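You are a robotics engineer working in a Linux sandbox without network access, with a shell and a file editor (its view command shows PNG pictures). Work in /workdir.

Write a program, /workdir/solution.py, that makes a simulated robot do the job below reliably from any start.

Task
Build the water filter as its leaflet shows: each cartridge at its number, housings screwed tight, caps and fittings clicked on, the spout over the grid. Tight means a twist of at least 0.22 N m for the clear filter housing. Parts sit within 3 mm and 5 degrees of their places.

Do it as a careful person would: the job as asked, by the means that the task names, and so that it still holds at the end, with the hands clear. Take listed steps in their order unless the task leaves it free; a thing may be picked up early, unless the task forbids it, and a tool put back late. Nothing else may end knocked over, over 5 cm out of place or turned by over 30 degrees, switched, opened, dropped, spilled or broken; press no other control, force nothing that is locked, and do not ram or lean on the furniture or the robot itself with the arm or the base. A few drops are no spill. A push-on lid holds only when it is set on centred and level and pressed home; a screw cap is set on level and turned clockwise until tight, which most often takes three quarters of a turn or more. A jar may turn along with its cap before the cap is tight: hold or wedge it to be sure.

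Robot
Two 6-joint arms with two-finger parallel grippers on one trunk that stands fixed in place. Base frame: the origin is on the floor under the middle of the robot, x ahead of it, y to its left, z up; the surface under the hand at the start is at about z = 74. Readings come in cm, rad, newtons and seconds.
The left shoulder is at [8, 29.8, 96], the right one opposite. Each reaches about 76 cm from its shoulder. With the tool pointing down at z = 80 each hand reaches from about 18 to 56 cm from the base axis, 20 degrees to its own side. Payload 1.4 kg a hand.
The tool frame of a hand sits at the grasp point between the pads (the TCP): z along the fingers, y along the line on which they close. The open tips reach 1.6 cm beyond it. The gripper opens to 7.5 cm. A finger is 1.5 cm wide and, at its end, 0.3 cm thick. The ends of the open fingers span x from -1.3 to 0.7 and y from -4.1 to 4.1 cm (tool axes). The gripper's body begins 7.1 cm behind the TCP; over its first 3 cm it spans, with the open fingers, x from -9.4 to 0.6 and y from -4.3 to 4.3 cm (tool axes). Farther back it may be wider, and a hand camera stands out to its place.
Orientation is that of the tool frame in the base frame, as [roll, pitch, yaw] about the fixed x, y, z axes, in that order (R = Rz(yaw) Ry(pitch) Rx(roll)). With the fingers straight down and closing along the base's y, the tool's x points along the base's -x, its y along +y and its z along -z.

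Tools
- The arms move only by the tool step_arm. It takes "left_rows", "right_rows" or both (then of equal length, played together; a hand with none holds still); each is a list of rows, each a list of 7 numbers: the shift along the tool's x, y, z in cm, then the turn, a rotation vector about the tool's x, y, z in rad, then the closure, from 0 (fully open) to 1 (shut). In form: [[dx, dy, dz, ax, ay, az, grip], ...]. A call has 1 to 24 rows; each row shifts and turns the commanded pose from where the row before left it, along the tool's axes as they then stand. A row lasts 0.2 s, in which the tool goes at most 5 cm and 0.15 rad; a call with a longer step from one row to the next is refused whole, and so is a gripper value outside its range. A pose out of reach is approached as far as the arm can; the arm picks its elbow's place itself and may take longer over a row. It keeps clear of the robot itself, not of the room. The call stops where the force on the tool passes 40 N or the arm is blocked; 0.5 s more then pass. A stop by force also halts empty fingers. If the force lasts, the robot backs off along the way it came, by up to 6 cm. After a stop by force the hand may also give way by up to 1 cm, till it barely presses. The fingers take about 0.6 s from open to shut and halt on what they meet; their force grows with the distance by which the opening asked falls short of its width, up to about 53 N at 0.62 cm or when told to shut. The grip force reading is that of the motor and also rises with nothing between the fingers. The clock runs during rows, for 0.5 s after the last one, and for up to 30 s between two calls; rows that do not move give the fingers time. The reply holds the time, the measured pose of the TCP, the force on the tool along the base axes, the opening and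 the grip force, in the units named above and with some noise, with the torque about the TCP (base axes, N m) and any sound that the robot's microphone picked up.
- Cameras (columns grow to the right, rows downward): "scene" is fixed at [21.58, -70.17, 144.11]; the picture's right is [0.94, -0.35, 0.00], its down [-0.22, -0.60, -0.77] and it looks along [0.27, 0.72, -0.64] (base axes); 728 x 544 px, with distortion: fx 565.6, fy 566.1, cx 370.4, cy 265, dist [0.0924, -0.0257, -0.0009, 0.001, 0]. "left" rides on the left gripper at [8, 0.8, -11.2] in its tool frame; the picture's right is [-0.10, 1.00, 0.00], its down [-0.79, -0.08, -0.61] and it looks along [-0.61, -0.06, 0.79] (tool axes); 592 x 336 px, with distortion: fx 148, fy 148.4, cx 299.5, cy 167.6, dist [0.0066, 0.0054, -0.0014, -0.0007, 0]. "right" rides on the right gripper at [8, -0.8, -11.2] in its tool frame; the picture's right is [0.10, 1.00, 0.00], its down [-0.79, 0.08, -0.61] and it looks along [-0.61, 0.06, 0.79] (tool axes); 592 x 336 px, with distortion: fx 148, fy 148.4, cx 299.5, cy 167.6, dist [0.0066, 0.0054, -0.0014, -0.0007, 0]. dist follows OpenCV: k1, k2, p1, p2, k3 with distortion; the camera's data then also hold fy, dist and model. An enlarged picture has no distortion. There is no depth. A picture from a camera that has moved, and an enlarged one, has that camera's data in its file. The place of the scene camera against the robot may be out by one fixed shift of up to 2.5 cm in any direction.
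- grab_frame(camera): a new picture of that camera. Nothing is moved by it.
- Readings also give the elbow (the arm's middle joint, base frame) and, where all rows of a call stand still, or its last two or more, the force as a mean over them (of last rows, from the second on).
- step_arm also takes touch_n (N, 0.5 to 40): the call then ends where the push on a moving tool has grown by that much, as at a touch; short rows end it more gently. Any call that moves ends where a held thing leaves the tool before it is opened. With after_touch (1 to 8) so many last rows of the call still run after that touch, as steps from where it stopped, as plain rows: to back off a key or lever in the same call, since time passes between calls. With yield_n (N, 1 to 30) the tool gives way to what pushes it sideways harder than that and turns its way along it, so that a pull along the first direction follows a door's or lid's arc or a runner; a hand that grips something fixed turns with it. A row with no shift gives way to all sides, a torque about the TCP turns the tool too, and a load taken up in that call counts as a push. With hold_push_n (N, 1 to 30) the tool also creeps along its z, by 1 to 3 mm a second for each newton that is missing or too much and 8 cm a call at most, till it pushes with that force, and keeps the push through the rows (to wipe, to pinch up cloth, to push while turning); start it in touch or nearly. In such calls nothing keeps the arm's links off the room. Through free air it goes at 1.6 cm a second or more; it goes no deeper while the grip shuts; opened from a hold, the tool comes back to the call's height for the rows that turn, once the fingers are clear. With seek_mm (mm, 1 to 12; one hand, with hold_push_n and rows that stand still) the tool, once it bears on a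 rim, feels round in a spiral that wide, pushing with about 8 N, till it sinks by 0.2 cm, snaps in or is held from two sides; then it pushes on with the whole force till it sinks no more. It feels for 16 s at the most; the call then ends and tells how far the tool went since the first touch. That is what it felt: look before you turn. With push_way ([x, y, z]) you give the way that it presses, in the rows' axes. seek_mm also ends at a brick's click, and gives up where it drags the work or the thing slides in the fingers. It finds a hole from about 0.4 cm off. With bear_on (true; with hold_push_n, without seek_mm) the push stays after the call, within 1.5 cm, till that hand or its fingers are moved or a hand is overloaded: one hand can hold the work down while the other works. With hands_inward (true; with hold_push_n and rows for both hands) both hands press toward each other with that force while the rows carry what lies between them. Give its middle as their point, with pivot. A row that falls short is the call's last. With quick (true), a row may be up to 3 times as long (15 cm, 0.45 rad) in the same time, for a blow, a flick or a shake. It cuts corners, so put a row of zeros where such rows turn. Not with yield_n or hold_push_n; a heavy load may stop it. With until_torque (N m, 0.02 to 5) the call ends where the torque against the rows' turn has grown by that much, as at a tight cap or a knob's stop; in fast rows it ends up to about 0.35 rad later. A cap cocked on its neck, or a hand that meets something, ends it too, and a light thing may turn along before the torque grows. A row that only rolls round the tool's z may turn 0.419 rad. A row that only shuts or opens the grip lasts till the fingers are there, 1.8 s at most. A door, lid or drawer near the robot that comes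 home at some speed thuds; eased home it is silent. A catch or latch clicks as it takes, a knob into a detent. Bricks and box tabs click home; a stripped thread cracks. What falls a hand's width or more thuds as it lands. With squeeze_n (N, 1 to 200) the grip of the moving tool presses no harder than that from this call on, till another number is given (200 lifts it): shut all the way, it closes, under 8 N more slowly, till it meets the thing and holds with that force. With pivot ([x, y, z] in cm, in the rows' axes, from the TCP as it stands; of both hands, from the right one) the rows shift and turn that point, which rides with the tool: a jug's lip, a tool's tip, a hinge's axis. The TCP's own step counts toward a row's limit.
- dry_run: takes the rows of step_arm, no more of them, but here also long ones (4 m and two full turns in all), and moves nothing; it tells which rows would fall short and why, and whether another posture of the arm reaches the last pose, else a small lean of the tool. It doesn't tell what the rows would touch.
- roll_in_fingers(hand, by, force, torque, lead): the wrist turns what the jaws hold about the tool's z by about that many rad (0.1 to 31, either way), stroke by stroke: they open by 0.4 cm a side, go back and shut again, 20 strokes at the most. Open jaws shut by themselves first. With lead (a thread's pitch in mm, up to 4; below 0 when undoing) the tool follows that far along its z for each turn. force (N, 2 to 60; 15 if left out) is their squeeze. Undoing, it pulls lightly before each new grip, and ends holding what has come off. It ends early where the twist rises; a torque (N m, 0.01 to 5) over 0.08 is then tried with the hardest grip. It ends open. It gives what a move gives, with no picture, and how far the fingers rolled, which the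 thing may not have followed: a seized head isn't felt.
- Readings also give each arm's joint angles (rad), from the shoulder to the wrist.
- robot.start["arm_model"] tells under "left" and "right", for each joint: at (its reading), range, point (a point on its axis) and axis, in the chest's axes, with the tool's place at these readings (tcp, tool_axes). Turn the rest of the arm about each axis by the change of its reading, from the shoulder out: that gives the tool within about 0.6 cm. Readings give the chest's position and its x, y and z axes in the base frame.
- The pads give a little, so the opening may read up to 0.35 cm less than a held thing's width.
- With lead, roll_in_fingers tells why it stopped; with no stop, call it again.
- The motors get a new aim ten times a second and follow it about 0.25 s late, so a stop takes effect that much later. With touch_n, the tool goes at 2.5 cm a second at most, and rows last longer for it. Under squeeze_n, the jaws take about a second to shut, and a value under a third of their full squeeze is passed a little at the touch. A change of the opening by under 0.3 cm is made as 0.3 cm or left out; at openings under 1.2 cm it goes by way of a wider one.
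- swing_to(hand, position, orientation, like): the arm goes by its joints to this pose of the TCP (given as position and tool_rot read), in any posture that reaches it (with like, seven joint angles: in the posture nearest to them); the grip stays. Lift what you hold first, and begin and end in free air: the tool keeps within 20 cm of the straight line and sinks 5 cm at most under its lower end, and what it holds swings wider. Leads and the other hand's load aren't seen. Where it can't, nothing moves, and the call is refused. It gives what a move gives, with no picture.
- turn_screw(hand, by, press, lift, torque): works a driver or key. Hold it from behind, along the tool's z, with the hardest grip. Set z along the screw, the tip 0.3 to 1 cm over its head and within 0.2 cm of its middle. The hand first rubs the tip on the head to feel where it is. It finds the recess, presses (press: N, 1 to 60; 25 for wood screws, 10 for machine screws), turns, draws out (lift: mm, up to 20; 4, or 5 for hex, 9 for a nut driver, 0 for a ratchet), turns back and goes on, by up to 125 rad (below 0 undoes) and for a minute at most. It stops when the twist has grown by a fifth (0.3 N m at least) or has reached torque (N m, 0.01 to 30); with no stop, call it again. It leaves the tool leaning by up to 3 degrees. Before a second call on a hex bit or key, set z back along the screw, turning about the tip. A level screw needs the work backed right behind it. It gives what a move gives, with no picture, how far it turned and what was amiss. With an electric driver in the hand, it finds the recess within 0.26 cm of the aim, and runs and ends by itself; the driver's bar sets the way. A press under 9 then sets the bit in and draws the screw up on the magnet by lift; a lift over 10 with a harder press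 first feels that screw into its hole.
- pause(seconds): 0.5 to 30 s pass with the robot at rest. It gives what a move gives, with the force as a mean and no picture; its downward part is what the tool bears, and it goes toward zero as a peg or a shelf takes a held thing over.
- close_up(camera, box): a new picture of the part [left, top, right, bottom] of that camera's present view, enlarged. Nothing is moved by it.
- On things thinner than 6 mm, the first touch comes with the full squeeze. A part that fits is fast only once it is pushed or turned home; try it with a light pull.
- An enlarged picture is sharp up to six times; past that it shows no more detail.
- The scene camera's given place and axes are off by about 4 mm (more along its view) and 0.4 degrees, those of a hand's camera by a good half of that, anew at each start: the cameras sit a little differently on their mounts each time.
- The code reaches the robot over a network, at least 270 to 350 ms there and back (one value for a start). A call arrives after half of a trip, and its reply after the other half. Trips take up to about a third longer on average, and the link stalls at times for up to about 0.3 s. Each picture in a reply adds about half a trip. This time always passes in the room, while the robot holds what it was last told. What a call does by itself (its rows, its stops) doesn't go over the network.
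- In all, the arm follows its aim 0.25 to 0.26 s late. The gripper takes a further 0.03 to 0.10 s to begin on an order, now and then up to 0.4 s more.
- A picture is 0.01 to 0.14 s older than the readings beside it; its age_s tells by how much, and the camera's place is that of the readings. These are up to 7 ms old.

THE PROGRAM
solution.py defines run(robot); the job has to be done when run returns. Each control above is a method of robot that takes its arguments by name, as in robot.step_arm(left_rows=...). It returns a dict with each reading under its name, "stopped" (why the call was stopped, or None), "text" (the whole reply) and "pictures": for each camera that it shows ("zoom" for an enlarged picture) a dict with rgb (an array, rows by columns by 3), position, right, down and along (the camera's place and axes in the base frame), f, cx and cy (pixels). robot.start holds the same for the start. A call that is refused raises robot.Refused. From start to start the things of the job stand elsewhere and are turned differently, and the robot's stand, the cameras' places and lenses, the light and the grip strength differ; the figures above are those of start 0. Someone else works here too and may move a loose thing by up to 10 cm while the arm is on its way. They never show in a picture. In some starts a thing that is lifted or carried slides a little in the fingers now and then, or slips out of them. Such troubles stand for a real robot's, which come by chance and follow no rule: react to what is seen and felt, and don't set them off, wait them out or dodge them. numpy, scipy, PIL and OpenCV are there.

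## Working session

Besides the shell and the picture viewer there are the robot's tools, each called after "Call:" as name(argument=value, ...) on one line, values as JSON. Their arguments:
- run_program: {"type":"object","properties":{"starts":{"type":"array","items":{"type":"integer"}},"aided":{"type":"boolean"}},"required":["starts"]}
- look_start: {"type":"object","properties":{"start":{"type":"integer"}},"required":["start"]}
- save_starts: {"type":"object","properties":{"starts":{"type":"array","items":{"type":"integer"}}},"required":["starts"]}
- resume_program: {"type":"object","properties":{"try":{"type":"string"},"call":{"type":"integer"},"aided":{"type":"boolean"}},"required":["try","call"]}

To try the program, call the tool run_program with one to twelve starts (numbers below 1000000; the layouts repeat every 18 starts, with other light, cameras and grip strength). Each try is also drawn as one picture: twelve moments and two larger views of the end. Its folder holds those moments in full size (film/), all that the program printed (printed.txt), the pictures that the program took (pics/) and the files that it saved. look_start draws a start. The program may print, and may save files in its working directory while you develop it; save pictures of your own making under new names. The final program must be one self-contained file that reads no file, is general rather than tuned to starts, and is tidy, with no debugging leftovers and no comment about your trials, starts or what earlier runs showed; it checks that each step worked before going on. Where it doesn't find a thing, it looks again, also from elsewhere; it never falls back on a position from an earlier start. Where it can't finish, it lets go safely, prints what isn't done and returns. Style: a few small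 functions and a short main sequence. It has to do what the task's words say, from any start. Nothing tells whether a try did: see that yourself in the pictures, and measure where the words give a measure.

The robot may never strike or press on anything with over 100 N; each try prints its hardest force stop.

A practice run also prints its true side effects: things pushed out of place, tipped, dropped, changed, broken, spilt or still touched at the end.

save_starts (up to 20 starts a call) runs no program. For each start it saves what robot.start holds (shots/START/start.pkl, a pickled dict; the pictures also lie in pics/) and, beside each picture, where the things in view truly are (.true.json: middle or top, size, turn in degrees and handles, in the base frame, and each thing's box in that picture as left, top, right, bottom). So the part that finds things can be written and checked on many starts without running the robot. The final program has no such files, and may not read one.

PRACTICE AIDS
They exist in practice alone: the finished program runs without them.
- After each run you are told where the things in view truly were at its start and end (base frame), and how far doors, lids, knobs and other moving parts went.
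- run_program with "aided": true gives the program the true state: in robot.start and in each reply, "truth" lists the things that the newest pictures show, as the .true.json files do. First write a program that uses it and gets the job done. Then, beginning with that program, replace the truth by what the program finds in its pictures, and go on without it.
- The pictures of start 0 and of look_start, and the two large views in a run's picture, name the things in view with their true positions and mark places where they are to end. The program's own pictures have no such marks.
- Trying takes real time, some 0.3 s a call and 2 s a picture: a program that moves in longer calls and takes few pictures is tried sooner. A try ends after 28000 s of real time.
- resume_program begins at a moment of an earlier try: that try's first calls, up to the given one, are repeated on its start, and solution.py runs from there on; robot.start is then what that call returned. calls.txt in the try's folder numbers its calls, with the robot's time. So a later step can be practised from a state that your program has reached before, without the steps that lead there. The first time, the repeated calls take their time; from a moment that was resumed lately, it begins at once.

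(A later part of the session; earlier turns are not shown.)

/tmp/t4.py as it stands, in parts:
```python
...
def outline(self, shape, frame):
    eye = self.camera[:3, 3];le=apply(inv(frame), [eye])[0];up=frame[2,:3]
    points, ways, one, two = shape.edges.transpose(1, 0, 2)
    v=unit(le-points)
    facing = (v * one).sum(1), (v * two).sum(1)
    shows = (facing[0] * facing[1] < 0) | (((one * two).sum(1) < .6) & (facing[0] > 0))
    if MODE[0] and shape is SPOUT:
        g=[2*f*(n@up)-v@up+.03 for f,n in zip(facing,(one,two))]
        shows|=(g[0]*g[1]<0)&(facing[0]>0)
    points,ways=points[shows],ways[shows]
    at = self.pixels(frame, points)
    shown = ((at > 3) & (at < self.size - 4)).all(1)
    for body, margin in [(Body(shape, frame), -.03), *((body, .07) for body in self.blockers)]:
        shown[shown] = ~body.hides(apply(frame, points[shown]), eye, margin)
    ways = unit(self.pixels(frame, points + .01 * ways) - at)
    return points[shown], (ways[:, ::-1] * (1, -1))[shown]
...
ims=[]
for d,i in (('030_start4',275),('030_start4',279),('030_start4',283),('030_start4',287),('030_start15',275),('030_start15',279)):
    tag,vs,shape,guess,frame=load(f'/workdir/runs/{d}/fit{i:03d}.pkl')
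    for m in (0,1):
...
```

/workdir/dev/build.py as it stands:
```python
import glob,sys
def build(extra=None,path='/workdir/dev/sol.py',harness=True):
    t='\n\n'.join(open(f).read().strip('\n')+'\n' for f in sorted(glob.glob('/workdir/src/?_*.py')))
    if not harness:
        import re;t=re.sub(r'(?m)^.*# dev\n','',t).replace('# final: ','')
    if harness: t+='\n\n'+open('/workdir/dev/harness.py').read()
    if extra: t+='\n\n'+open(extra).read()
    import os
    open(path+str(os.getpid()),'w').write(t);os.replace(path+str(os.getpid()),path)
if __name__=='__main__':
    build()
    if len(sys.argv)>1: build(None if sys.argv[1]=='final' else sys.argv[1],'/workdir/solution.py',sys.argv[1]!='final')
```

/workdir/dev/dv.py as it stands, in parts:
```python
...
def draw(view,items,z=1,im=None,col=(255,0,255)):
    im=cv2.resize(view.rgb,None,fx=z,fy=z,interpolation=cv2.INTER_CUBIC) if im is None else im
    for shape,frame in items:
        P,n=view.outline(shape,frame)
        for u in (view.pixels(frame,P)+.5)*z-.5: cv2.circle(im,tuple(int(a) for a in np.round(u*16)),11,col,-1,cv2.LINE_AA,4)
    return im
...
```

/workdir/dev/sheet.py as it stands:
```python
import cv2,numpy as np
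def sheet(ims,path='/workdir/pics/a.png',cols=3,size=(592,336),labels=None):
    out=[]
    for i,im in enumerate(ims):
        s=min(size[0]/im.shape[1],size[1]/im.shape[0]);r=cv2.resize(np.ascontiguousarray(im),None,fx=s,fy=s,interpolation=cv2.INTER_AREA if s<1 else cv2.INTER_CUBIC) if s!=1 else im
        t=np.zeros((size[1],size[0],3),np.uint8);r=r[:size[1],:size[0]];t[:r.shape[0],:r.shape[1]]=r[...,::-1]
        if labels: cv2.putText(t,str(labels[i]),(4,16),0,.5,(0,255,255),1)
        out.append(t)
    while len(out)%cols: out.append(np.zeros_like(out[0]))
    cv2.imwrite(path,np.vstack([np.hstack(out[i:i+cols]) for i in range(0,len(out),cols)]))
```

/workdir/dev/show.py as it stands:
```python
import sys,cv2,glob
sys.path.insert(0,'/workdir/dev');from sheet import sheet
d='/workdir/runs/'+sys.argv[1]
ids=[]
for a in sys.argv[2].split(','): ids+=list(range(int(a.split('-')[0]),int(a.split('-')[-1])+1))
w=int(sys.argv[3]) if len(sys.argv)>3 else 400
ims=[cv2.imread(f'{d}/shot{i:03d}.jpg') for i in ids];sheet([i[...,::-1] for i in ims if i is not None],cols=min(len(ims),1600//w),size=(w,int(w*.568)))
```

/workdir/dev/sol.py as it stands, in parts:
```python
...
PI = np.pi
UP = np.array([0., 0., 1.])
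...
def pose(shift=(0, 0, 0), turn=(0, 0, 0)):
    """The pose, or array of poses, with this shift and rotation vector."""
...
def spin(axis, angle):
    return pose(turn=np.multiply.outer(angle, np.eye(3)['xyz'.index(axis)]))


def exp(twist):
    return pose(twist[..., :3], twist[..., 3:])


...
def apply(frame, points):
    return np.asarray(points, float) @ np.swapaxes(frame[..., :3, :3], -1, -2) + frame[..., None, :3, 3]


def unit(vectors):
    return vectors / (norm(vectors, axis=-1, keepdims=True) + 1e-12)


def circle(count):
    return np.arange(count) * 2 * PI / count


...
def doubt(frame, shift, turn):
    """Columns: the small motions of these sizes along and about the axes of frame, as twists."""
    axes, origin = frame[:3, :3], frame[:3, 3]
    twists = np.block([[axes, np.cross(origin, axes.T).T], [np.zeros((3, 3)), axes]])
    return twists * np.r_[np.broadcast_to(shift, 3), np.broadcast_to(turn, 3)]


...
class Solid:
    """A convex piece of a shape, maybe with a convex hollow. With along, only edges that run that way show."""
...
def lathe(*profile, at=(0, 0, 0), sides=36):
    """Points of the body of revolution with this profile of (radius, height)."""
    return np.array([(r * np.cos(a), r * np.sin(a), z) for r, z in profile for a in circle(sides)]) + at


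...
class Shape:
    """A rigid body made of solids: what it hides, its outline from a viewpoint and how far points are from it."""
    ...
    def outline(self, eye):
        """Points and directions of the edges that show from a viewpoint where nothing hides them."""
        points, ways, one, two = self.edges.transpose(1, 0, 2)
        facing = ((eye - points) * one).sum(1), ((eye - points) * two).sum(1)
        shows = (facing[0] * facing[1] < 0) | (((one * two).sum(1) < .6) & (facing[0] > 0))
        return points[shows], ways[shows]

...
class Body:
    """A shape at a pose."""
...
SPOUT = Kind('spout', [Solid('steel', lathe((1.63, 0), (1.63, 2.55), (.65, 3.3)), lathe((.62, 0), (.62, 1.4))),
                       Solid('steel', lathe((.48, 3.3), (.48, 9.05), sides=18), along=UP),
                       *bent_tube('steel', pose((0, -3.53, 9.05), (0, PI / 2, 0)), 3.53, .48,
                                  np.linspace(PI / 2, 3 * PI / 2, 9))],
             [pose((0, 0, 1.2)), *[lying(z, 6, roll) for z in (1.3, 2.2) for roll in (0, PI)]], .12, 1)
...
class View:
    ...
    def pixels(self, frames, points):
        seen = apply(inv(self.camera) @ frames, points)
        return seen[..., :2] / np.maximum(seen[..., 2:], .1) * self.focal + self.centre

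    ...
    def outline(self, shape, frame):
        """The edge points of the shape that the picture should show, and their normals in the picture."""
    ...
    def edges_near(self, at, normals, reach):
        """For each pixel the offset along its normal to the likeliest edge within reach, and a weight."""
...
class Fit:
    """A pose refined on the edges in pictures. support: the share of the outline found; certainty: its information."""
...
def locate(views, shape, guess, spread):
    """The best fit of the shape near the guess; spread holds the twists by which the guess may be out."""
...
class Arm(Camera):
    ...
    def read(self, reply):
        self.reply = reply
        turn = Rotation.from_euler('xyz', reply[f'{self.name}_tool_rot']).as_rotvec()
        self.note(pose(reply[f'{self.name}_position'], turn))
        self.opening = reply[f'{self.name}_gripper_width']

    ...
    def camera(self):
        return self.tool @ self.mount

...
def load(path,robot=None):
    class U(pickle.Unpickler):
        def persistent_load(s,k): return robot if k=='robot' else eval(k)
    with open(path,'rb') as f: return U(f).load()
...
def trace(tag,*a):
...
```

View /workdir/pics/a.png

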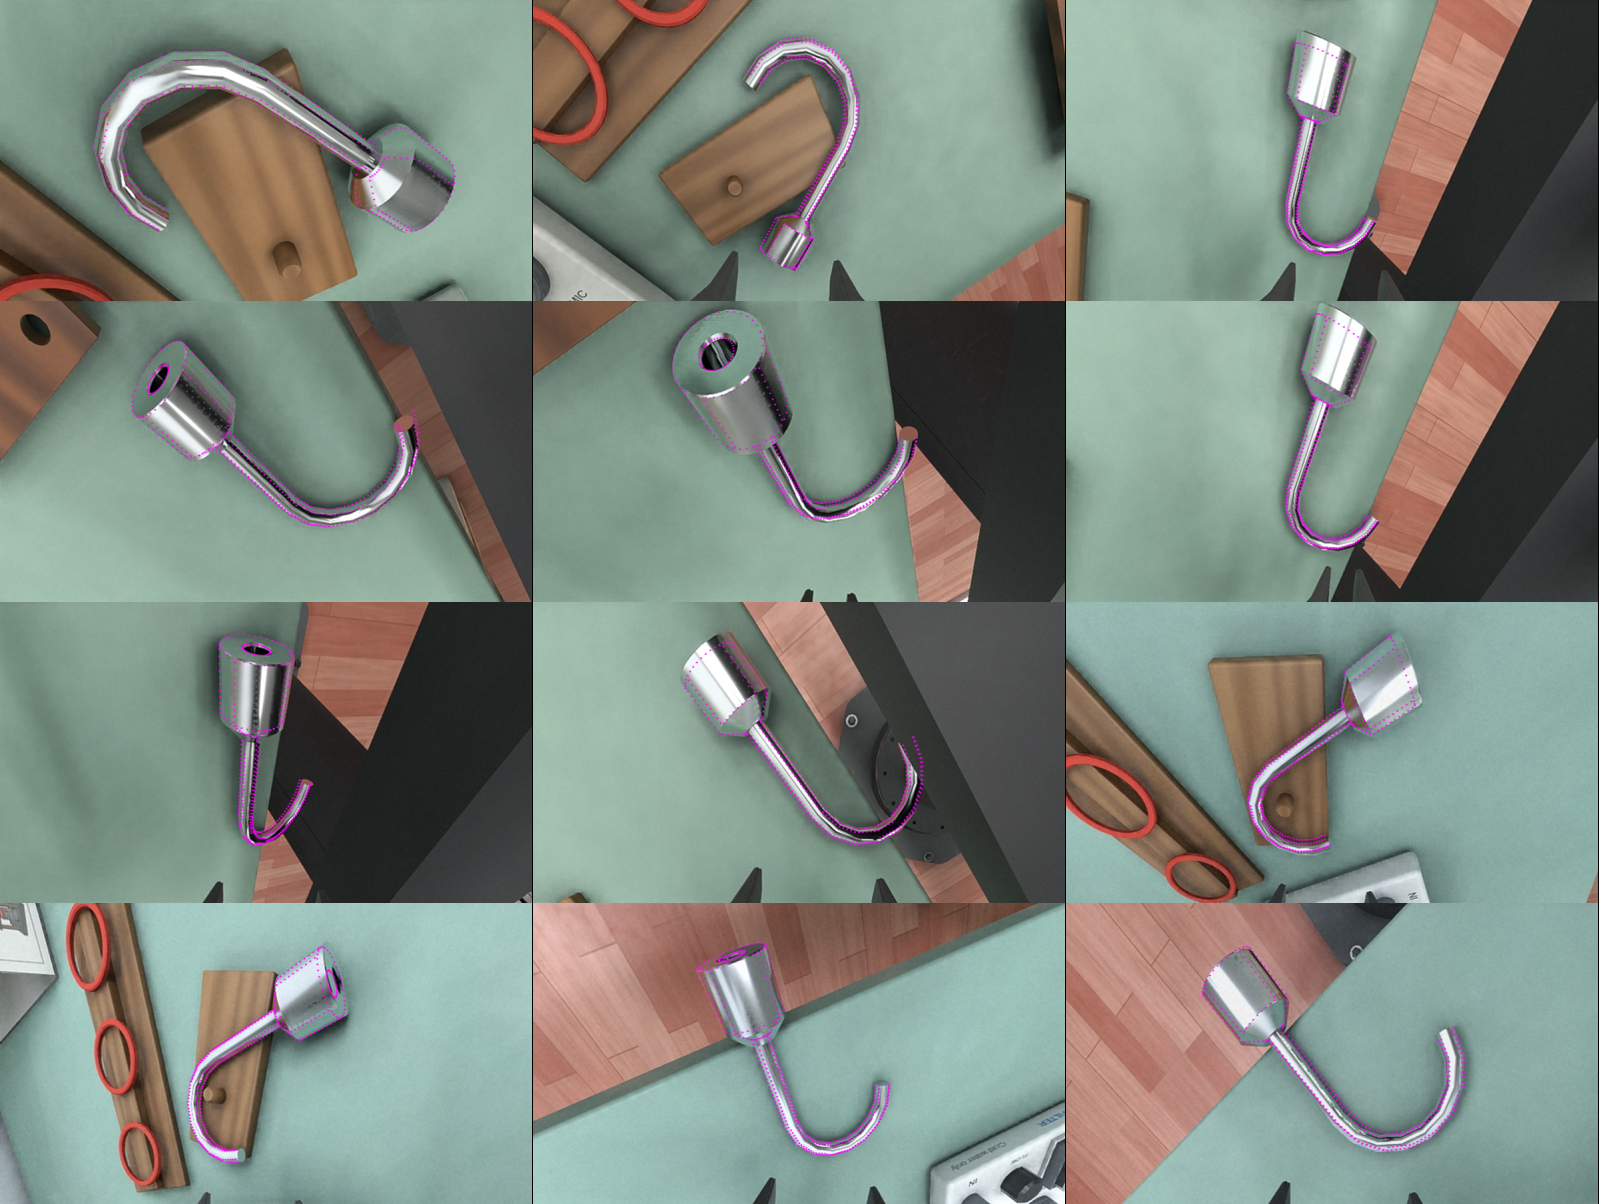

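```bash
cd /workdir/dev; cat > /tmp/t5.py <<'E'
src=open('/tmp/t4.py').read();exec(src[:src.index('ims=[]')].replace('shape is SPOUT','True'))
def mk(g):
    n=8;s=[Solid('steel', lathe((g['r'], 0), (g['r'], g['h']), (g['c'], g['ch']),sides=48), lathe((g['b'], 0), (g['b'], 1.4))),
       Solid('steel', lathe((g['s'], g['ch']), (g['s'], g['z']), sides=24), along=UP)]
    c=pose((0, -g['R'], g['z']), (0, PI / 2, 0));section = apply(pose((g['R'], 0, 0), (PI / 2, 0, 0)), lathe((g['s'], 0), sides=24))
    cuts = apply(c @ spin('z', np.linspace(PI / 2, 3 * PI / 2+g['e'], n+1)), section)
    so=[Solid('steel', np.vstack(pair)) for pair in zip(cuts, cuts[1:])]
    for solid, a, b in zip(so, cuts, cuts[1:]): solid.edges = solid.edges[abs(solid.edges[:, 1] @ unit(b.mean(0) - a.mean(0))) > .9]
    return Shape(*s,*so)
V=[]
for d,i in (('030_start4',275),('030_start4',279),('030_start4',283),('030_start4',287),('030_start15',275),('030_start15',279),('030_start4',277),('030_start4',281),('030_start4',285),('030_start15',277),('030_start15',281)):
    tag,vs,shape,guess,frame=load(f'/workdir/runs/{d}/fit{i:03d}.pkl')
    for v in vs: v.blockers=v.blockers[:3];V.append([v,frame])
def ev(g,deep=False):
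    sh=mk(g);tot=0;out=[]
    for v,f in V:
        sp=doubt(inv(f)@pose(Body(SPOUT,f).middle),.4,.05)
        F=max([locate([v],sh,f,sp) for _ in range(2)],key=lambda F:F.support) if deep else Fit([v],sh,f,f,sp,(5,3,3))
        tot+=F.support;out.append(F.frame)
    return tot/len(V),out
g=dict(r=1.63,h=2.55,c=.65,ch=3.3,b=.62,s=.48,z=9.05,R=3.53,e=0.)
for h in (2.55,2.75,2.95,3.15):
    g2=dict(g,h=h,ch=h+.75);print(h,ev(g2,True)[0])
for z in (8.7,9.4):
    print('z',z,ev(dict(g,z=z,h=2.9,ch=3.65),True)[0])
E
time python /tmp/t5.py
```

```text
2.55 0.6291355426408352
2.75 0.6510517054984609
2.95 0.6360093270674073
3.15 0.6139813144152201
z 8.7 0.6333672488832314
z 9.4 0.6345778288909238
real	0m36.769s
user	0m34.926s
sys	0m1.456s
```

```bash
cd /workdir/dev; cat > /tmp/t6.py <<'E'
src=open('/tmp/t5.py').read();exec(src[:src.index('for h in (2.55')])
g.update(h=2.78,ch=3.55)
steps=dict(r=.03,h=.07,c=.08,ch=.1,b=.05,s=.02,z=.1,R=.05,e=.1)
for rnd in range(3):
    best,fr=ev(g,True)
    for x,f in zip(V,fr): x[1]=f
    best=ev(g)[0]
    for k,st in steps.items():
        for sg in (1,-1):
            moved=False
            while True:
                g2=dict(g);g2[k]+=sg*st/(1+rnd/2);s,fr=ev(g2)
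                if s<=best: break
                best,g,moved=s,g2,True
            if moved: break
    print(rnd,round(best,3),{k:round(v,3) for k,v in g.items()},flush=True)
sh=mk(g);s,fr=ev(g,True);ims=[]
for (v,_),f in zip(V,fr): print(apply(f,[(0,0,1.3)])[0].round(1),np.degrees(np.arcsin(f[2,1:3])).round());ims.append(draw(v,[(sh,f)],1))
sheet(ims[:16],cols=4,size=(400,226))
E
time python /tmp/t6.py
```

```text
0 0.678 {'r': 1.69, 'h': 2.78, 'c': 0.81, 'ch': 3.55, 'b': 0.57, 's': 0.48, 'z': 9.05, 'R': 3.53, 'e': 0.0}
1 0.691 {'r': 1.69, 'h': 2.78, 'c': 0.81, 'ch': 3.55, 'b': 0.537, 's': 0.48, 'z': 8.983, 'R': 3.53, 'e': 0.0}
2 0.69 {'r': 1.69, 'h': 2.745, 'c': 0.81, 'ch': 3.55, 'b': 0.537, 's': 0.48, 'z': 8.983, 'R': 3.53, 'e': -0.05}
[ 36.8 -11.2  75.4] [10. -0.]
[ 36.8 -10.9  75.1] [-7. -2.]
[ 26.4 -28.3  75.8] [ 1. -8.]
[ 26.3 -28.5  75.8] [ 4. -8.]
[ 26.5 -28.2  75.2] [-6. -9.]
[ 26.6 -28.3  75.8] [ 1. -8.]
[ 22.5 -20.7  75.7] [25.  0.]
[ 22.5 -20.6  75.7] [22. -1.]
[ 44.4 -23.8  75.7] [5. 0.]
[ 44.4 -23.5  75.5] [-0. -0.]
[ 27.4 -22.8  74.3] [2. 1.]
[ 27.1 -22.7  74.6] [ 9. -1.]
[ 36.9 -11.1  75.7] [11. -0.]
[ 26.6 -28.   75.8] [ 8. -6.]
[ 26.6 -28.3  75.8] [-3. -8.]
[ 44.4 -23.6  75.6] [-1. -0.]
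[ 27.3 -22.6  74.5] [-1. -0.]
real	0m43.278s
user	0m42.010s
sys	0m1.022s
```

View /workdir/pics/a.png

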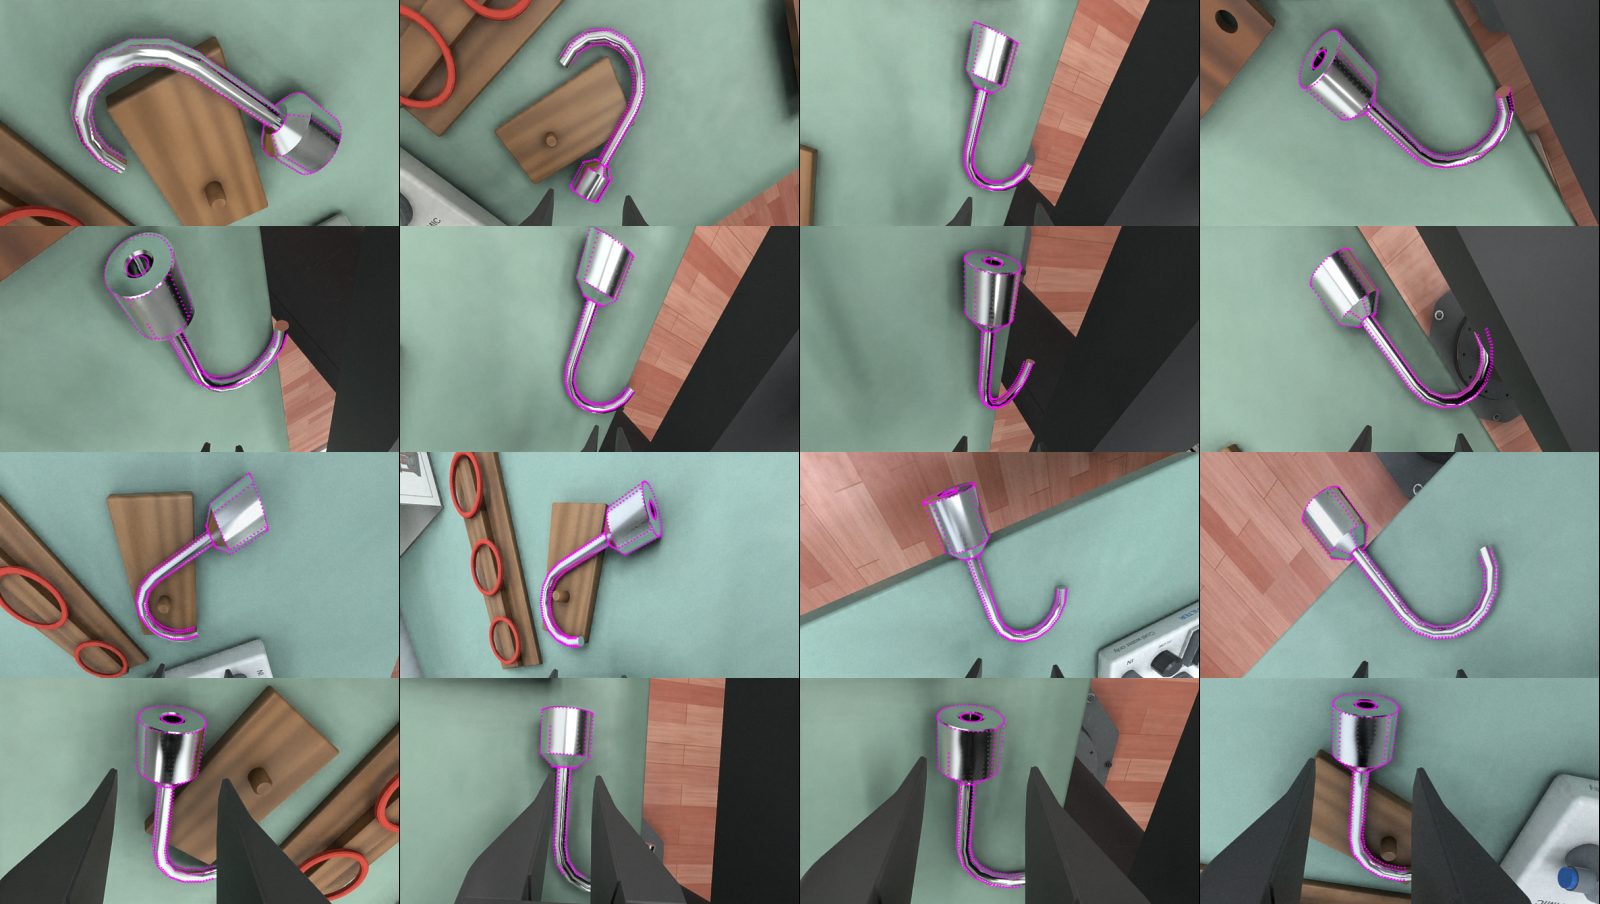

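```bash
cd /workdir/runs; grep -v "^   wall\|stock" 030_start15/trace.txt | cut -c1-110 | awk '/== 2 elbow 0/{f=1} f' | sed -n 7,64p; cd ../dev; python show.py 030_start15 136-147,179-182,185-188 400
```

```text
  part #129 elbow sup 0.78 n 74 d [ 1.3 -0.7  3.5] mm tilt 2.4
  base by right #130  sup 0.54 n 1511 d [-1.2 -0.6  0.8] mm tilt 0.7
  base by scene #132  sup 0.67 n 372 d [-1.1 -0.3 -1.9] mm tilt 0.2
  base by left #133  sup 0.00 n 0 d [0. 0. 0.] mm tilt 0.0
  base by left #134  sup 0.00 n 0 d [0. 0. 0.] mm tilt 0.0
  part #135 elbow sup 0.86 n 70 d [1.1 0.3 1.1] mm tilt 0.8
   off 2 [-4.44 -0.05 19.96] [-1.3  0.2  0.9] c 253
  base by right #136  sup 0.57 n 1130 d [-2.4 -4.2 -0.2] mm tilt 0.4
  base by scene #138  sup 0.66 n 334 d [ 1.3  3.8 -1.5] mm tilt 0.2
  base by left #139  sup 0.00 n 0 d [0. 0. 0.] mm tilt 0.0
  base by left #140  sup 0.00 n 0 d [0. 0. 0.] mm tilt 0.0
  part #141 elbow sup 0.84 n 79 d [ 0.6 -0.9 -0.7] mm tilt 0.9
   off 0 [-4.    1.33 -1.01] [ 0.9 -0.3  0.4] c 258
  base by right #142  sup 0.61 n 1153 d [2.8 3.7 1.1] mm tilt 0.6
  base by scene #144  sup 0.67 n 321 d [-1.6  0.4 -2.7] mm tilt 0.3
  base by left #145  sup 0.00 n 0 d [0. 0. 0.] mm tilt 0.0
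  base by left #146  sup 0.00 n 0 d [0. 0. 0.] mm tilt 0.0
  part #147 elbow sup 0.84 n 95 d [ 0.4 -0.3  0.6] mm tilt 0.3
   off 0 [ 4.11 -1.88 -1.47] [-0.2  0.3 -0.5] c 263
  base by right #148  sup 0.54 n 1124 d [ 0.   0.6 -0.1] mm tilt 0.4
  base by scene #150  sup 0.67 n 333 d [-1.5 -0.3 -2.7] mm tilt 0.2
  base by left #151  sup 0.00 n 0 d [0. 0. 0.] mm tilt 0.0
  base by left #152  sup 0.00 n 0 d [0. 0. 0.] mm tilt 0.0
  part #153 elbow sup 0.86 n 83 d [-0.3 -0.5 -0.1] mm tilt 0.3
   off 0 [0.98 0.55 0.25] [0.2 0.  0.6] c 270
  base by right #154  sup 0.70 n 1327 d [-1.  -0.1 -1.2] mm tilt 0.3
  base by scene #156  sup 0.70 n 287 d [-0.5  0.6 -2.2] mm tilt 0.1
  base by left #157  sup 0.00 n 0 d [0. 0. 0.] mm tilt 0.0
  base by left #158  sup 0.00 n 0 d [0. 0. 0.] mm tilt 0.0
  part #159 elbow sup 0.74 n 46 d [2.1 1.  1.2] mm tilt 2.8
   down [-4.71  0.55  0.75] [-0.6  2.8  1.5] [-1.2, -0.9, 1.7] c 276
  base by right #160  sup 0.55 n 1043 d [ 1.  -0.8  1.3] mm tilt 0.5
  base by scene #162  sup 0.67 n 380 d [-1.6  0.1 -2.2] mm tilt 0.2
  part #163 elbow sup 0.80 n 62 d [-0.8 -1.2 -1.4] mm tilt 3.1
  plan right 4.19 2.24  lean 20.0 21.0
  part #165 elbow sup 0.70 n 57 d [-1.8  2.9 -1.4] mm tilt 1.2
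   at [-0.18 -0.77  0.18] 
   grasp 2.05 2.2
  part #166 elbow sup 0.70 n 53 d [ 0.9 -0.8  0. ] mm tilt 1.0
  base by right #167  sup 0.70 n 1054 d [-0.3  2.4 -4.3] mm tilt 0.6
  base by scene #169  sup 0.68 n 218 d [-1.1 -1.9  1.6] mm tilt 0.0
  base by left #170  sup 0.00 n 0 d [0. 0. 0.] mm tilt 0.0
  base by left #171  sup 0.00 n 0 d [0. 0. 0.] mm tilt 0.0
  part #172 elbow sup 0.71 n 46 d [ 1.  -0.2  0.3] mm tilt 1.5
   off 2 [-1.25 -4.27 26.06] [-0.7 -0.9 -0.7] c 295
  base by right #173  sup 0.71 n 800 d [-0.3  0.6  0.9] mm tilt 0.5
  base by scene #175  sup 0.69 n 204 d [-0.8 -2.7  0.8] mm tilt 0.0
  base by left #176  sup 0.00 n 0 d [0. 0. 0.] mm tilt 0.0
  base by left #177  sup 0.00 n 0 d [0. 0. 0.] mm tilt 0.0
  part #178 elbow sup 0.67 n 44 d [ 0.3  0.6 -0.3] mm tilt 0.4
   off 0 [ 0.01  1.05 -1.48] [ 0.   0.4 -0.9] c 300
  base by right #179  sup 0.68 n 497 d [ 0.2 -0.   0.2] mm tilt 0.5
  base by scene #181  sup 0.69 n 180 d [-0.9 -2.1  0.1] mm tilt 0.1
  base by left #182  sup 0.00 n 0 d [0. 0. 0.] mm tilt 0.0
  base by left #183  sup 0.00 n 0 d [0. 0. 0.] mm tilt 0.0
  part #184 elbow sup 0.69 n 48 d [ 0.6 -3.1  1.3] mm tilt 2.6
   down [-0.27 -5.22  4.13] [-2.4 -0.7 -0.1] [3.5, 1.3, 4.8] c 308
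   push [-4.1, -0.7, 19.3] [49.67 -8.23 77.25] None
```

View /workdir/pics/a.png

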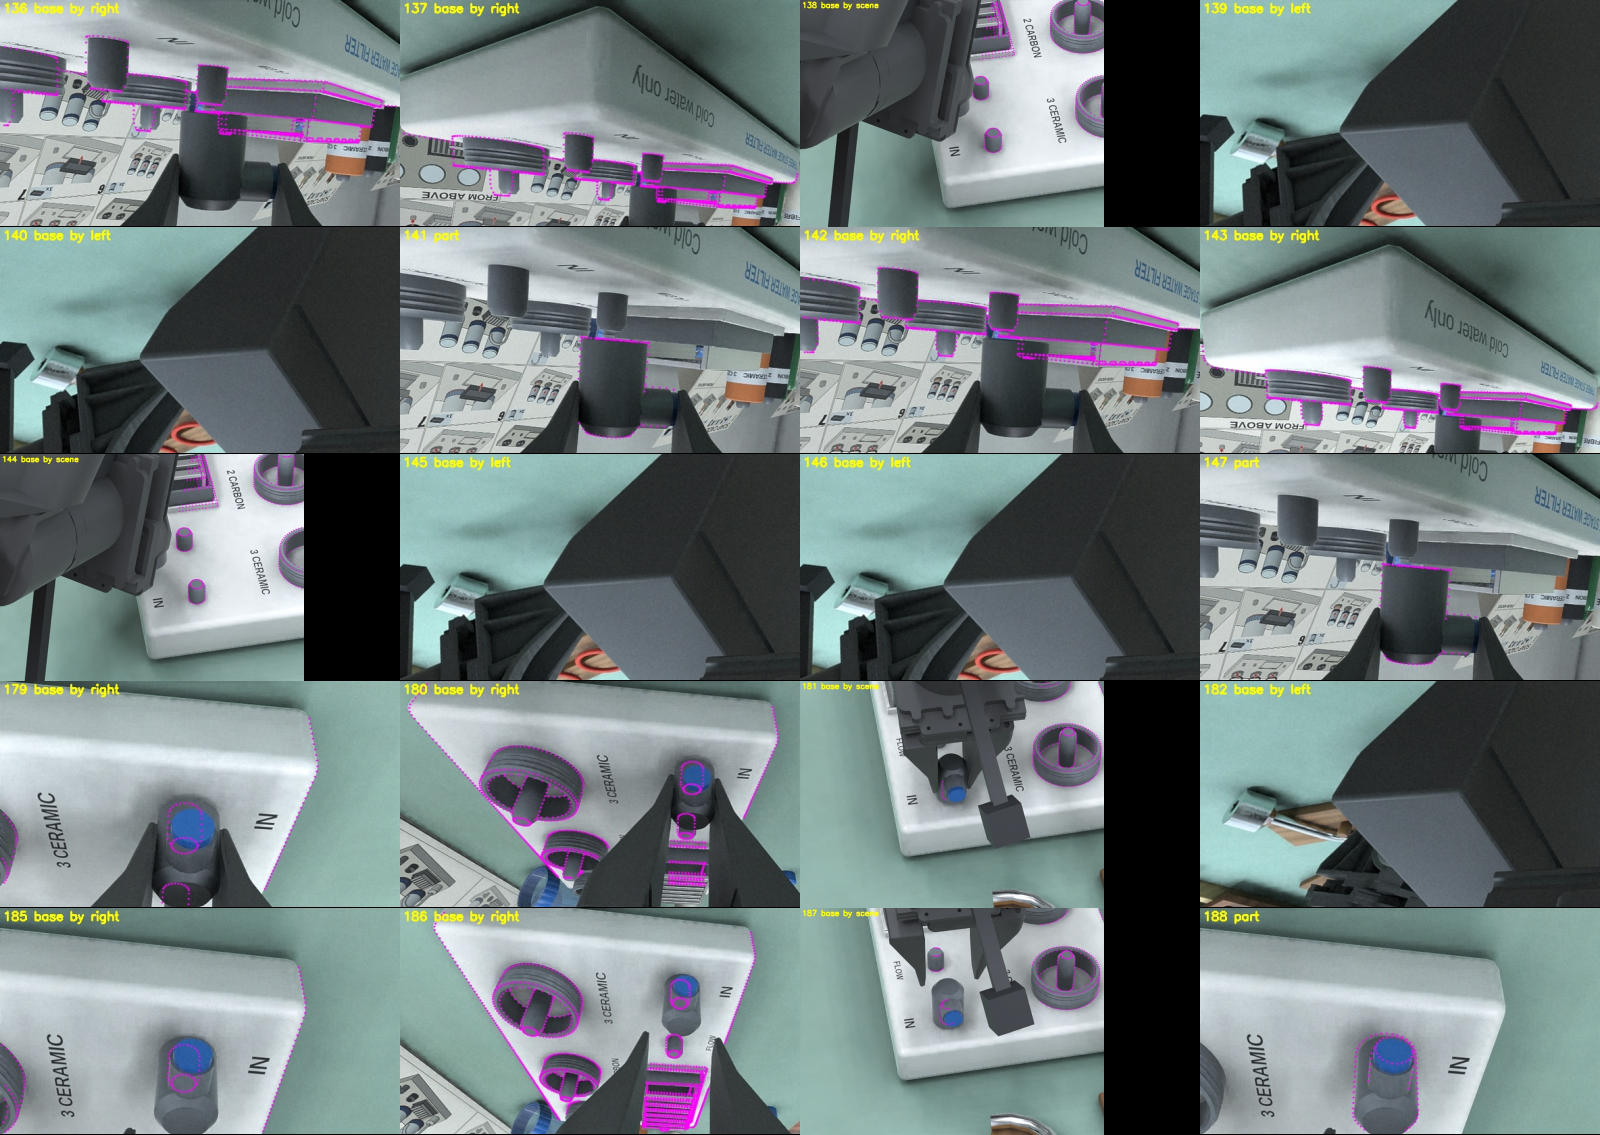

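```bash
cd /workdir/dev
cat > /tmp/b1.py <<'E'
exec(open('/workdir/dev/dv.py').read())
import glob,re
L=[]
for d in ('030_start15','030_start1','030_start4','027_start5','027_start0','027_start17'):
    ids=[int(m.group(2)) for m in re.finditer(r'base by (left|right) #(\d+)\s+sup (0\.[3-9])',open(f'/workdir/runs/{d}/trace.txt').read())]
    L+=[(d,i) for i in ids[::max(1,len(ids)//12)] if os.path.exists(f'/workdir/runs/{d}/fit{i:03d}.pkl')]
print(len(L))
R=[]
for d,i in L[int(sys.argv[1])::2]:
    tag,vs,shape,guess,frame=load(f'/workdir/runs/{d}/fit{i:03d}.pkl')
    v=vs[0];foot=(v.blockers[2].frame)[:3,3];p=apply(inv(guess),[foot])
    q=lambda f:f.found*f.support
    sp=lambda s,t:doubt(inv(guess)@pose(foot),s,(t,t,s/20))
    t=time.time();a=locate(vs,shape,guess,sp(.35,.004));t1=time.time()-t
    b=locate(vs,shape,a.frame,sp(.2,.008))
    c=Fit(vs,shape,a.frame,guess,sp(.35,.004),(12,9,7,5,4,3))
    e=locate(vs,shape,guess,sp(.35,.012))
    al=[a,b,c,e]+[locate(vs,shape,f.frame,sp(.3,.01)) for f in (a,b,e)];best=max(al,key=q)
    er=lambda f:norm(apply(f.frame,p)-apply(best.frame,p))*10
    R.append([er(f) for f in (a,b,c,e)]+[t1,best.support,a.support])
    if er(a)>1.2: print(d,i,np.round(R[-1],2))
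R=np.array(R);print('mean',R.mean(0),'\n>1.5',(R[:,:4]>1.5).mean(0))
E
(python /tmp/b1.py 0 > /tmp/o0 2>&1 & python /tmp/b1.py 1 > /tmp/o1 2>&1; wait); cat /tmp/o0 /tmp/o1
```

```text
80
030_start1 86 [2.18 2.34 2.27 0.07 0.82 0.54 0.54]
030_start1 121 [2.02 0.5  0.85 1.76 0.88 0.55 0.51]
030_start1 147 [1.25 0.06 0.28 0.15 0.7  0.56 0.55]
030_start1 178 [1.23 0.   0.12 0.21 0.89 0.57 0.56]
030_start4 53 [1.86 1.76 1.89 0.   0.87 0.54 0.54]
030_start4 193 [1.6  0.07 0.41 0.04 0.59 0.6  0.58]
027_start5 497 [2.23 2.16 2.39 0.29 1.31 0.48 0.39]
mean [0.501 0.317 0.509 0.364 1.013 0.613 0.606] 
>1.5 [0.125 0.1   0.125 0.1  ]
80
030_start15 121 [1.66 1.07 1.65 0.24 0.78 0.58 0.57]
030_start15 160 [ 5.95  4.49  5.57 15.54  1.29  0.51  0.47]
030_start15 206 [ 7.94  1.12  7.67 12.03  0.85  0.38  0.35]
030_start1 41 [3.1  3.19 3.14 0.01 0.86 0.54 0.53]
030_start1 106 [2.36 0.13 2.41 2.45 0.83 0.56 0.55]
030_start1 160 [5.51 3.8  5.51 2.32 0.34 0.66 0.64]
030_start4 26 [2.16 0.73 2.13 0.23 0.43 0.7  0.7 ]
030_start4 124 [1.28 0.41 1.03 3.64 0.58 0.62 0.62]
030_start4 212 [14.93  9.66 22.52  6.42  0.68  0.67  0.61]
030_start4 251 [2.65 0.   2.45 0.8  0.95 0.57 0.57]
027_start5 456 [6.41 6.42 6.41 0.   0.77 0.43 0.42]
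027_start5 532 [2.01 0.53 2.04 2.58 1.25 0.45 0.4 ]
mean [1.523 0.879 1.802 1.67  0.839 0.605 0.598] 
>1.5 [0.275 0.125 0.325 0.3  ]
```

```bash
cd /workdir/dev; cat > /tmp/b2.py <<'E'
exec(open('/workdir/dev/dv.py').read())
ims=[]
def sup(view,shape,frame):
    im=view.rgb.copy();P,n=view.outline(shape,frame)
    if len(P)==0: return im
    at=view.pixels(frame,P);o,w=view.edges_near(at,n,3)
    for u,g in zip(at,w*np.exp(-(o/1.5)**2)): cv2.circle(im,tuple(int(a) for a in np.round(u*16)),16,(0,255,0) if g>.4 else (255,0,0),-1,cv2.LINE_AA,4)
    return im
for a in sys.argv[1:]:
    d,i=a.split(':');tag,vs,shape,guess,frame=load(f'/workdir/runs/{d}/fit{int(i):03d}.pkl')
    ims+=[sup(v,shape,frame) for v in vs]
sheet(ims,cols=3,size=(533,302))
E
python /tmp/b2.py 030_start4:212 030_start15:160 030_start15:206 030_start1:160 027_start5:456 030_start1:41 027_start5:497
```

```text
(no output)
```

View /workdir/pics/a.png

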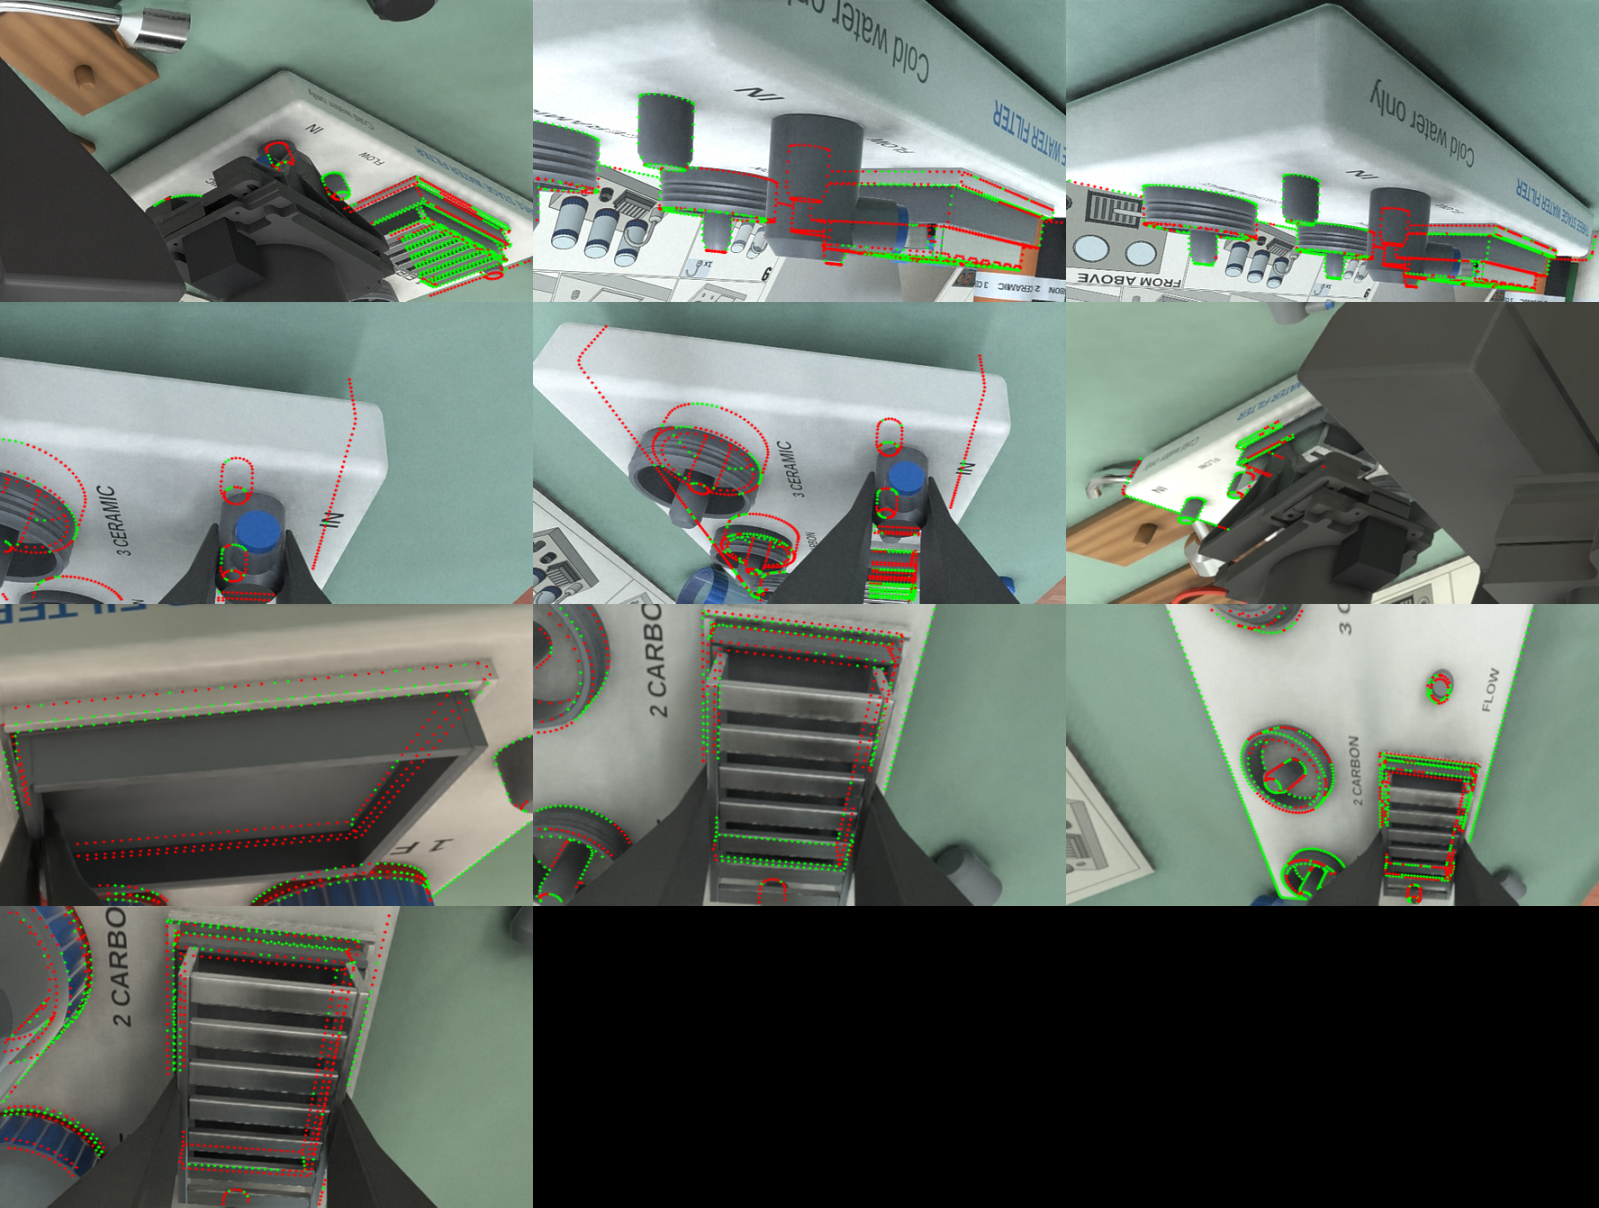

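```bash
cd /workdir/dev; cat > /tmp/b3.py <<'E'
exec(open('/workdir/dev/dv.py').read())
import glob,re
def slab(zb,rr=.47):
    corner = lathe((.47-rr, zb),(.47-rr*.5, zb+rr*.134),(.47-rr*.134, zb+rr*.5),(.47, zb+rr), (.47, -.47), (.41, -.24), (.24, -.06), (0, 0), sides=12)
    return Shape(Solid('white', np.vstack([corner + (.1 + x, y, 0) for x in (-8.13, 8.13) for y in (-12.53, 12.53)])))
S=slab(-2.8)
rows=[];ims=[]
for d in ('030_start15','030_start1','030_start4','030_start3','030_start9','027_start5','027_start0','027_start17','027_start2'):
    ids=[int(m.group(2)) for m in re.finditer(r'(find base|base by left|base by right) #(\d+)\s+sup (0\.[7-9])',open(f'/workdir/runs/{d}/trace.txt').read())]
    for i in ids[::max(1,len(ids)//8)]:
        tag,vs,shape,guess,frame=load(f'/workdir/runs/{d}/fit{i:03d}.pkl');v=vs[-1]
        P,n=v.outline(S,frame);m=P[:,2]<-2.3
        if m.sum()<30: continue
        P,n=P[m],n[m];at=v.pixels(frame,P);n=n*np.sign(((at-v.pixels(frame,P*(.9,.9,.8)))*n).sum(1))[:,None]
        o,w=v.edges_near(at,n,8);eye=apply(inv(frame),[v.camera[:3,3]])[0];dist=norm(P-eye,axis=1);mm=o*dist/v.focal*10
        el=np.degrees(np.arcsin((eye[2]-P[:,2])/dist))
        print(d,i,m.sum(),'el %.0f'%np.median(el),'off mm',np.percentile(mm,[25,50,75]).round(1),'w %.2f'%w.mean())
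        if len(ims)<12 and i%2: ims.append(draw(v,[(S,frame)]))
sheet(ims,cols=3,size=(533,302))
E
python /tmp/b3.py
```

```text
030_start15 0 171 el 60 off mm [-0.9 -0.8  0.3] w 0.99
030_start15 2 172 el 48 off mm [-1.8 -1.8  1.8] w 1.00
030_start15 22 104 el 42 off mm [0.9 1.  1.1] w 0.99
030_start15 37 104 el 43 off mm [0.8 0.9 1. ] w 0.98
030_start15 52 103 el 44 off mm [0.5 0.6 0.6] w 0.99
030_start15 62 104 el 44 off mm [0.7 0.8 0.9] w 0.98
030_start15 72 102 el 50 off mm [-0.   0.1  0.3] w 0.99
030_start15 82 102 el 44 off mm [0.8 0.9 1. ] w 0.98
030_start15 92 100 el 50 off mm [0.2 0.3 0.3] w 0.99
030_start15 167 53 el 59 off mm [1.9 2.2 2.5] w 0.96
030_start15 218 64 el 63 off mm [1.4 1.4 1.4] w 1.00
030_start1 0 171 el 61 off mm [-2.1 -1.9  1.2] w 1.00
030_start1 1 103 el 72 off mm [-1.6 -1.5 -1.4] w 1.00
030_start1 2 174 el 44 off mm [-1.6 -1.6  1. ] w 1.00
030_start1 17 105 el 44 off mm [0.9 1.  1. ] w 1.00
030_start1 22 105 el 43 off mm [1.1 1.1 1.2] w 1.00
030_start1 96 156 el 43 off mm [-1.8 -1.7  1. ] w 1.00
030_start1 163 156 el 43 off mm [-1.9 -1.8  1. ] w 1.00
030_start4 0 71 el 75 off mm [-2.5 -2.5 -2.3] w 1.00
030_start4 2 169 el 76 off mm [-1.4 -1.4  0. ] w 1.00
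030_start4 14 120 el 44 off mm [-0.6 -0.6  0.1] w 0.97
030_start4 20 134 el 44 off mm [-0.7 -0.7 -0.2] w 0.99
030_start4 26 138 el 45 off mm [-0.7 -0.7  0.7] w 0.98
030_start4 32 139 el 45 off mm [-0.7 -0.6  0.4] w 0.99
030_start4 167 98 el 11 off mm [-0.2  0.1  0.6] w 1.00
030_start4 206 164 el 75 off mm [-1.4 -1.1  0. ] w 1.00
030_start4 291 169 el 76 off mm [-1.3 -0.9  0.3] w 1.00
030_start4 305 169 el 76 off mm [-1.2 -0.9  0.3] w 1.00
030_start4 307 169 el 76 off mm [-1.3 -0.9  0.3] w 1.00
030_start3 2 30 el 72 off mm [-3.3 -3.2 -3.1] w 1.00
030_start3 3 169 el 66 off mm [-2.2 -2.   1. ] w 1.00
030_start3 4 150 el 40 off mm [0.1 0.2 1.9] w 0.95
030_start3 31 146 el 39 off mm [0.2 0.2 1.9] w 1.00
030_start3 32 146 el 39 off mm [0.1 0.2 1.8] w 0.99
030_start3 33 146 el 39 off mm [0.1 0.2 1.8] w 0.99
030_start3 34 146 el 39 off mm [0.1 0.2 1.8] w 1.00
030_start3 35 146 el 39 off mm [0.1 0.2 1.8] w 0.99
030_start3 36 146 el 39 off mm [0.1 0.2 1.8] w 0.99
030_start3 37 146 el 39 off mm [0.1 0.2 1.8] w 0.99
030_start9 0 151 el 71 off mm [-4.3 -4.1 -0.2] w 1.00
030_start9 39 40 el 38 off mm [2.  2.2 2.4] w 1.00
030_start9 44 40 el 38 off mm [-0.9 -0.7 -0.5] w 1.00
030_start9 49 38 el 40 off mm [-1.1 -1.  -0.9] w 1.00
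030_start9 54 39 el 39 off mm [-1.1 -0.9 -0.8] w 1.00
030_start9 59 37 el 39 off mm [-1.2 -1.1 -0.9] w 1.00
030_start9 64 40 el 37 off mm [-1.4 -1.   0.7] w 1.00
030_start9 69 41 el 35 off mm [2.2 2.4 2.7] w 1.00
027_start5 0 98 el 69 off mm [-2.4 -2.3 -2.2] w 1.00
027_start5 240 172 el 47 off mm [-0.9 -0.8  2.1] w 1.00
027_start0 0 171 el 64 off mm [-1.4 -1.3  0.2] w 1.00
027_start17 0 171 el 61 off mm [-2.1 -2.   1.2] w 1.00
027_start17 13 57 el 36 off mm [-0.4 -0.3 -0.2] w 1.00
027_start2 0 105 el 64 off mm [-0.9 -0.9 -0.8] w 1.00
027_start2 1 171 el 60 off mm [-1.  -0.9  0.9] w 1.00
027_start2 2 174 el 44 off mm [-1.2 -1.2  1.8] w 1.00
027_start2 23 162 el 44 off mm [-1.2 -1.2  1.8] w 1.00
027_start2 25 162 el 44 off mm [-1.2 -1.2  1.9] w 1.00
027_start2 34 35 el 27 off mm [1.1 1.7 2. ] w 1.00
027_start2 35 36 el 27 off mm [0.2 1.  1.9] w 1.00
027_start2 37 162 el 44 off mm [-1.2 -1.2  1.8] w 1.00
027_start2 39 162 el 44 off mm [-1.2 -1.2  1.9] w 1.00
027_start2 46 162 el 44 off mm [-1.2 -1.2  1.9] w 1.00
027_start2 48 162 el 44 off mm [-1.2 -1.2  1.8] w 1.00
027_start2 55 162 el 44 off mm [-1.2 -1.2  1.9] w 1.00
```

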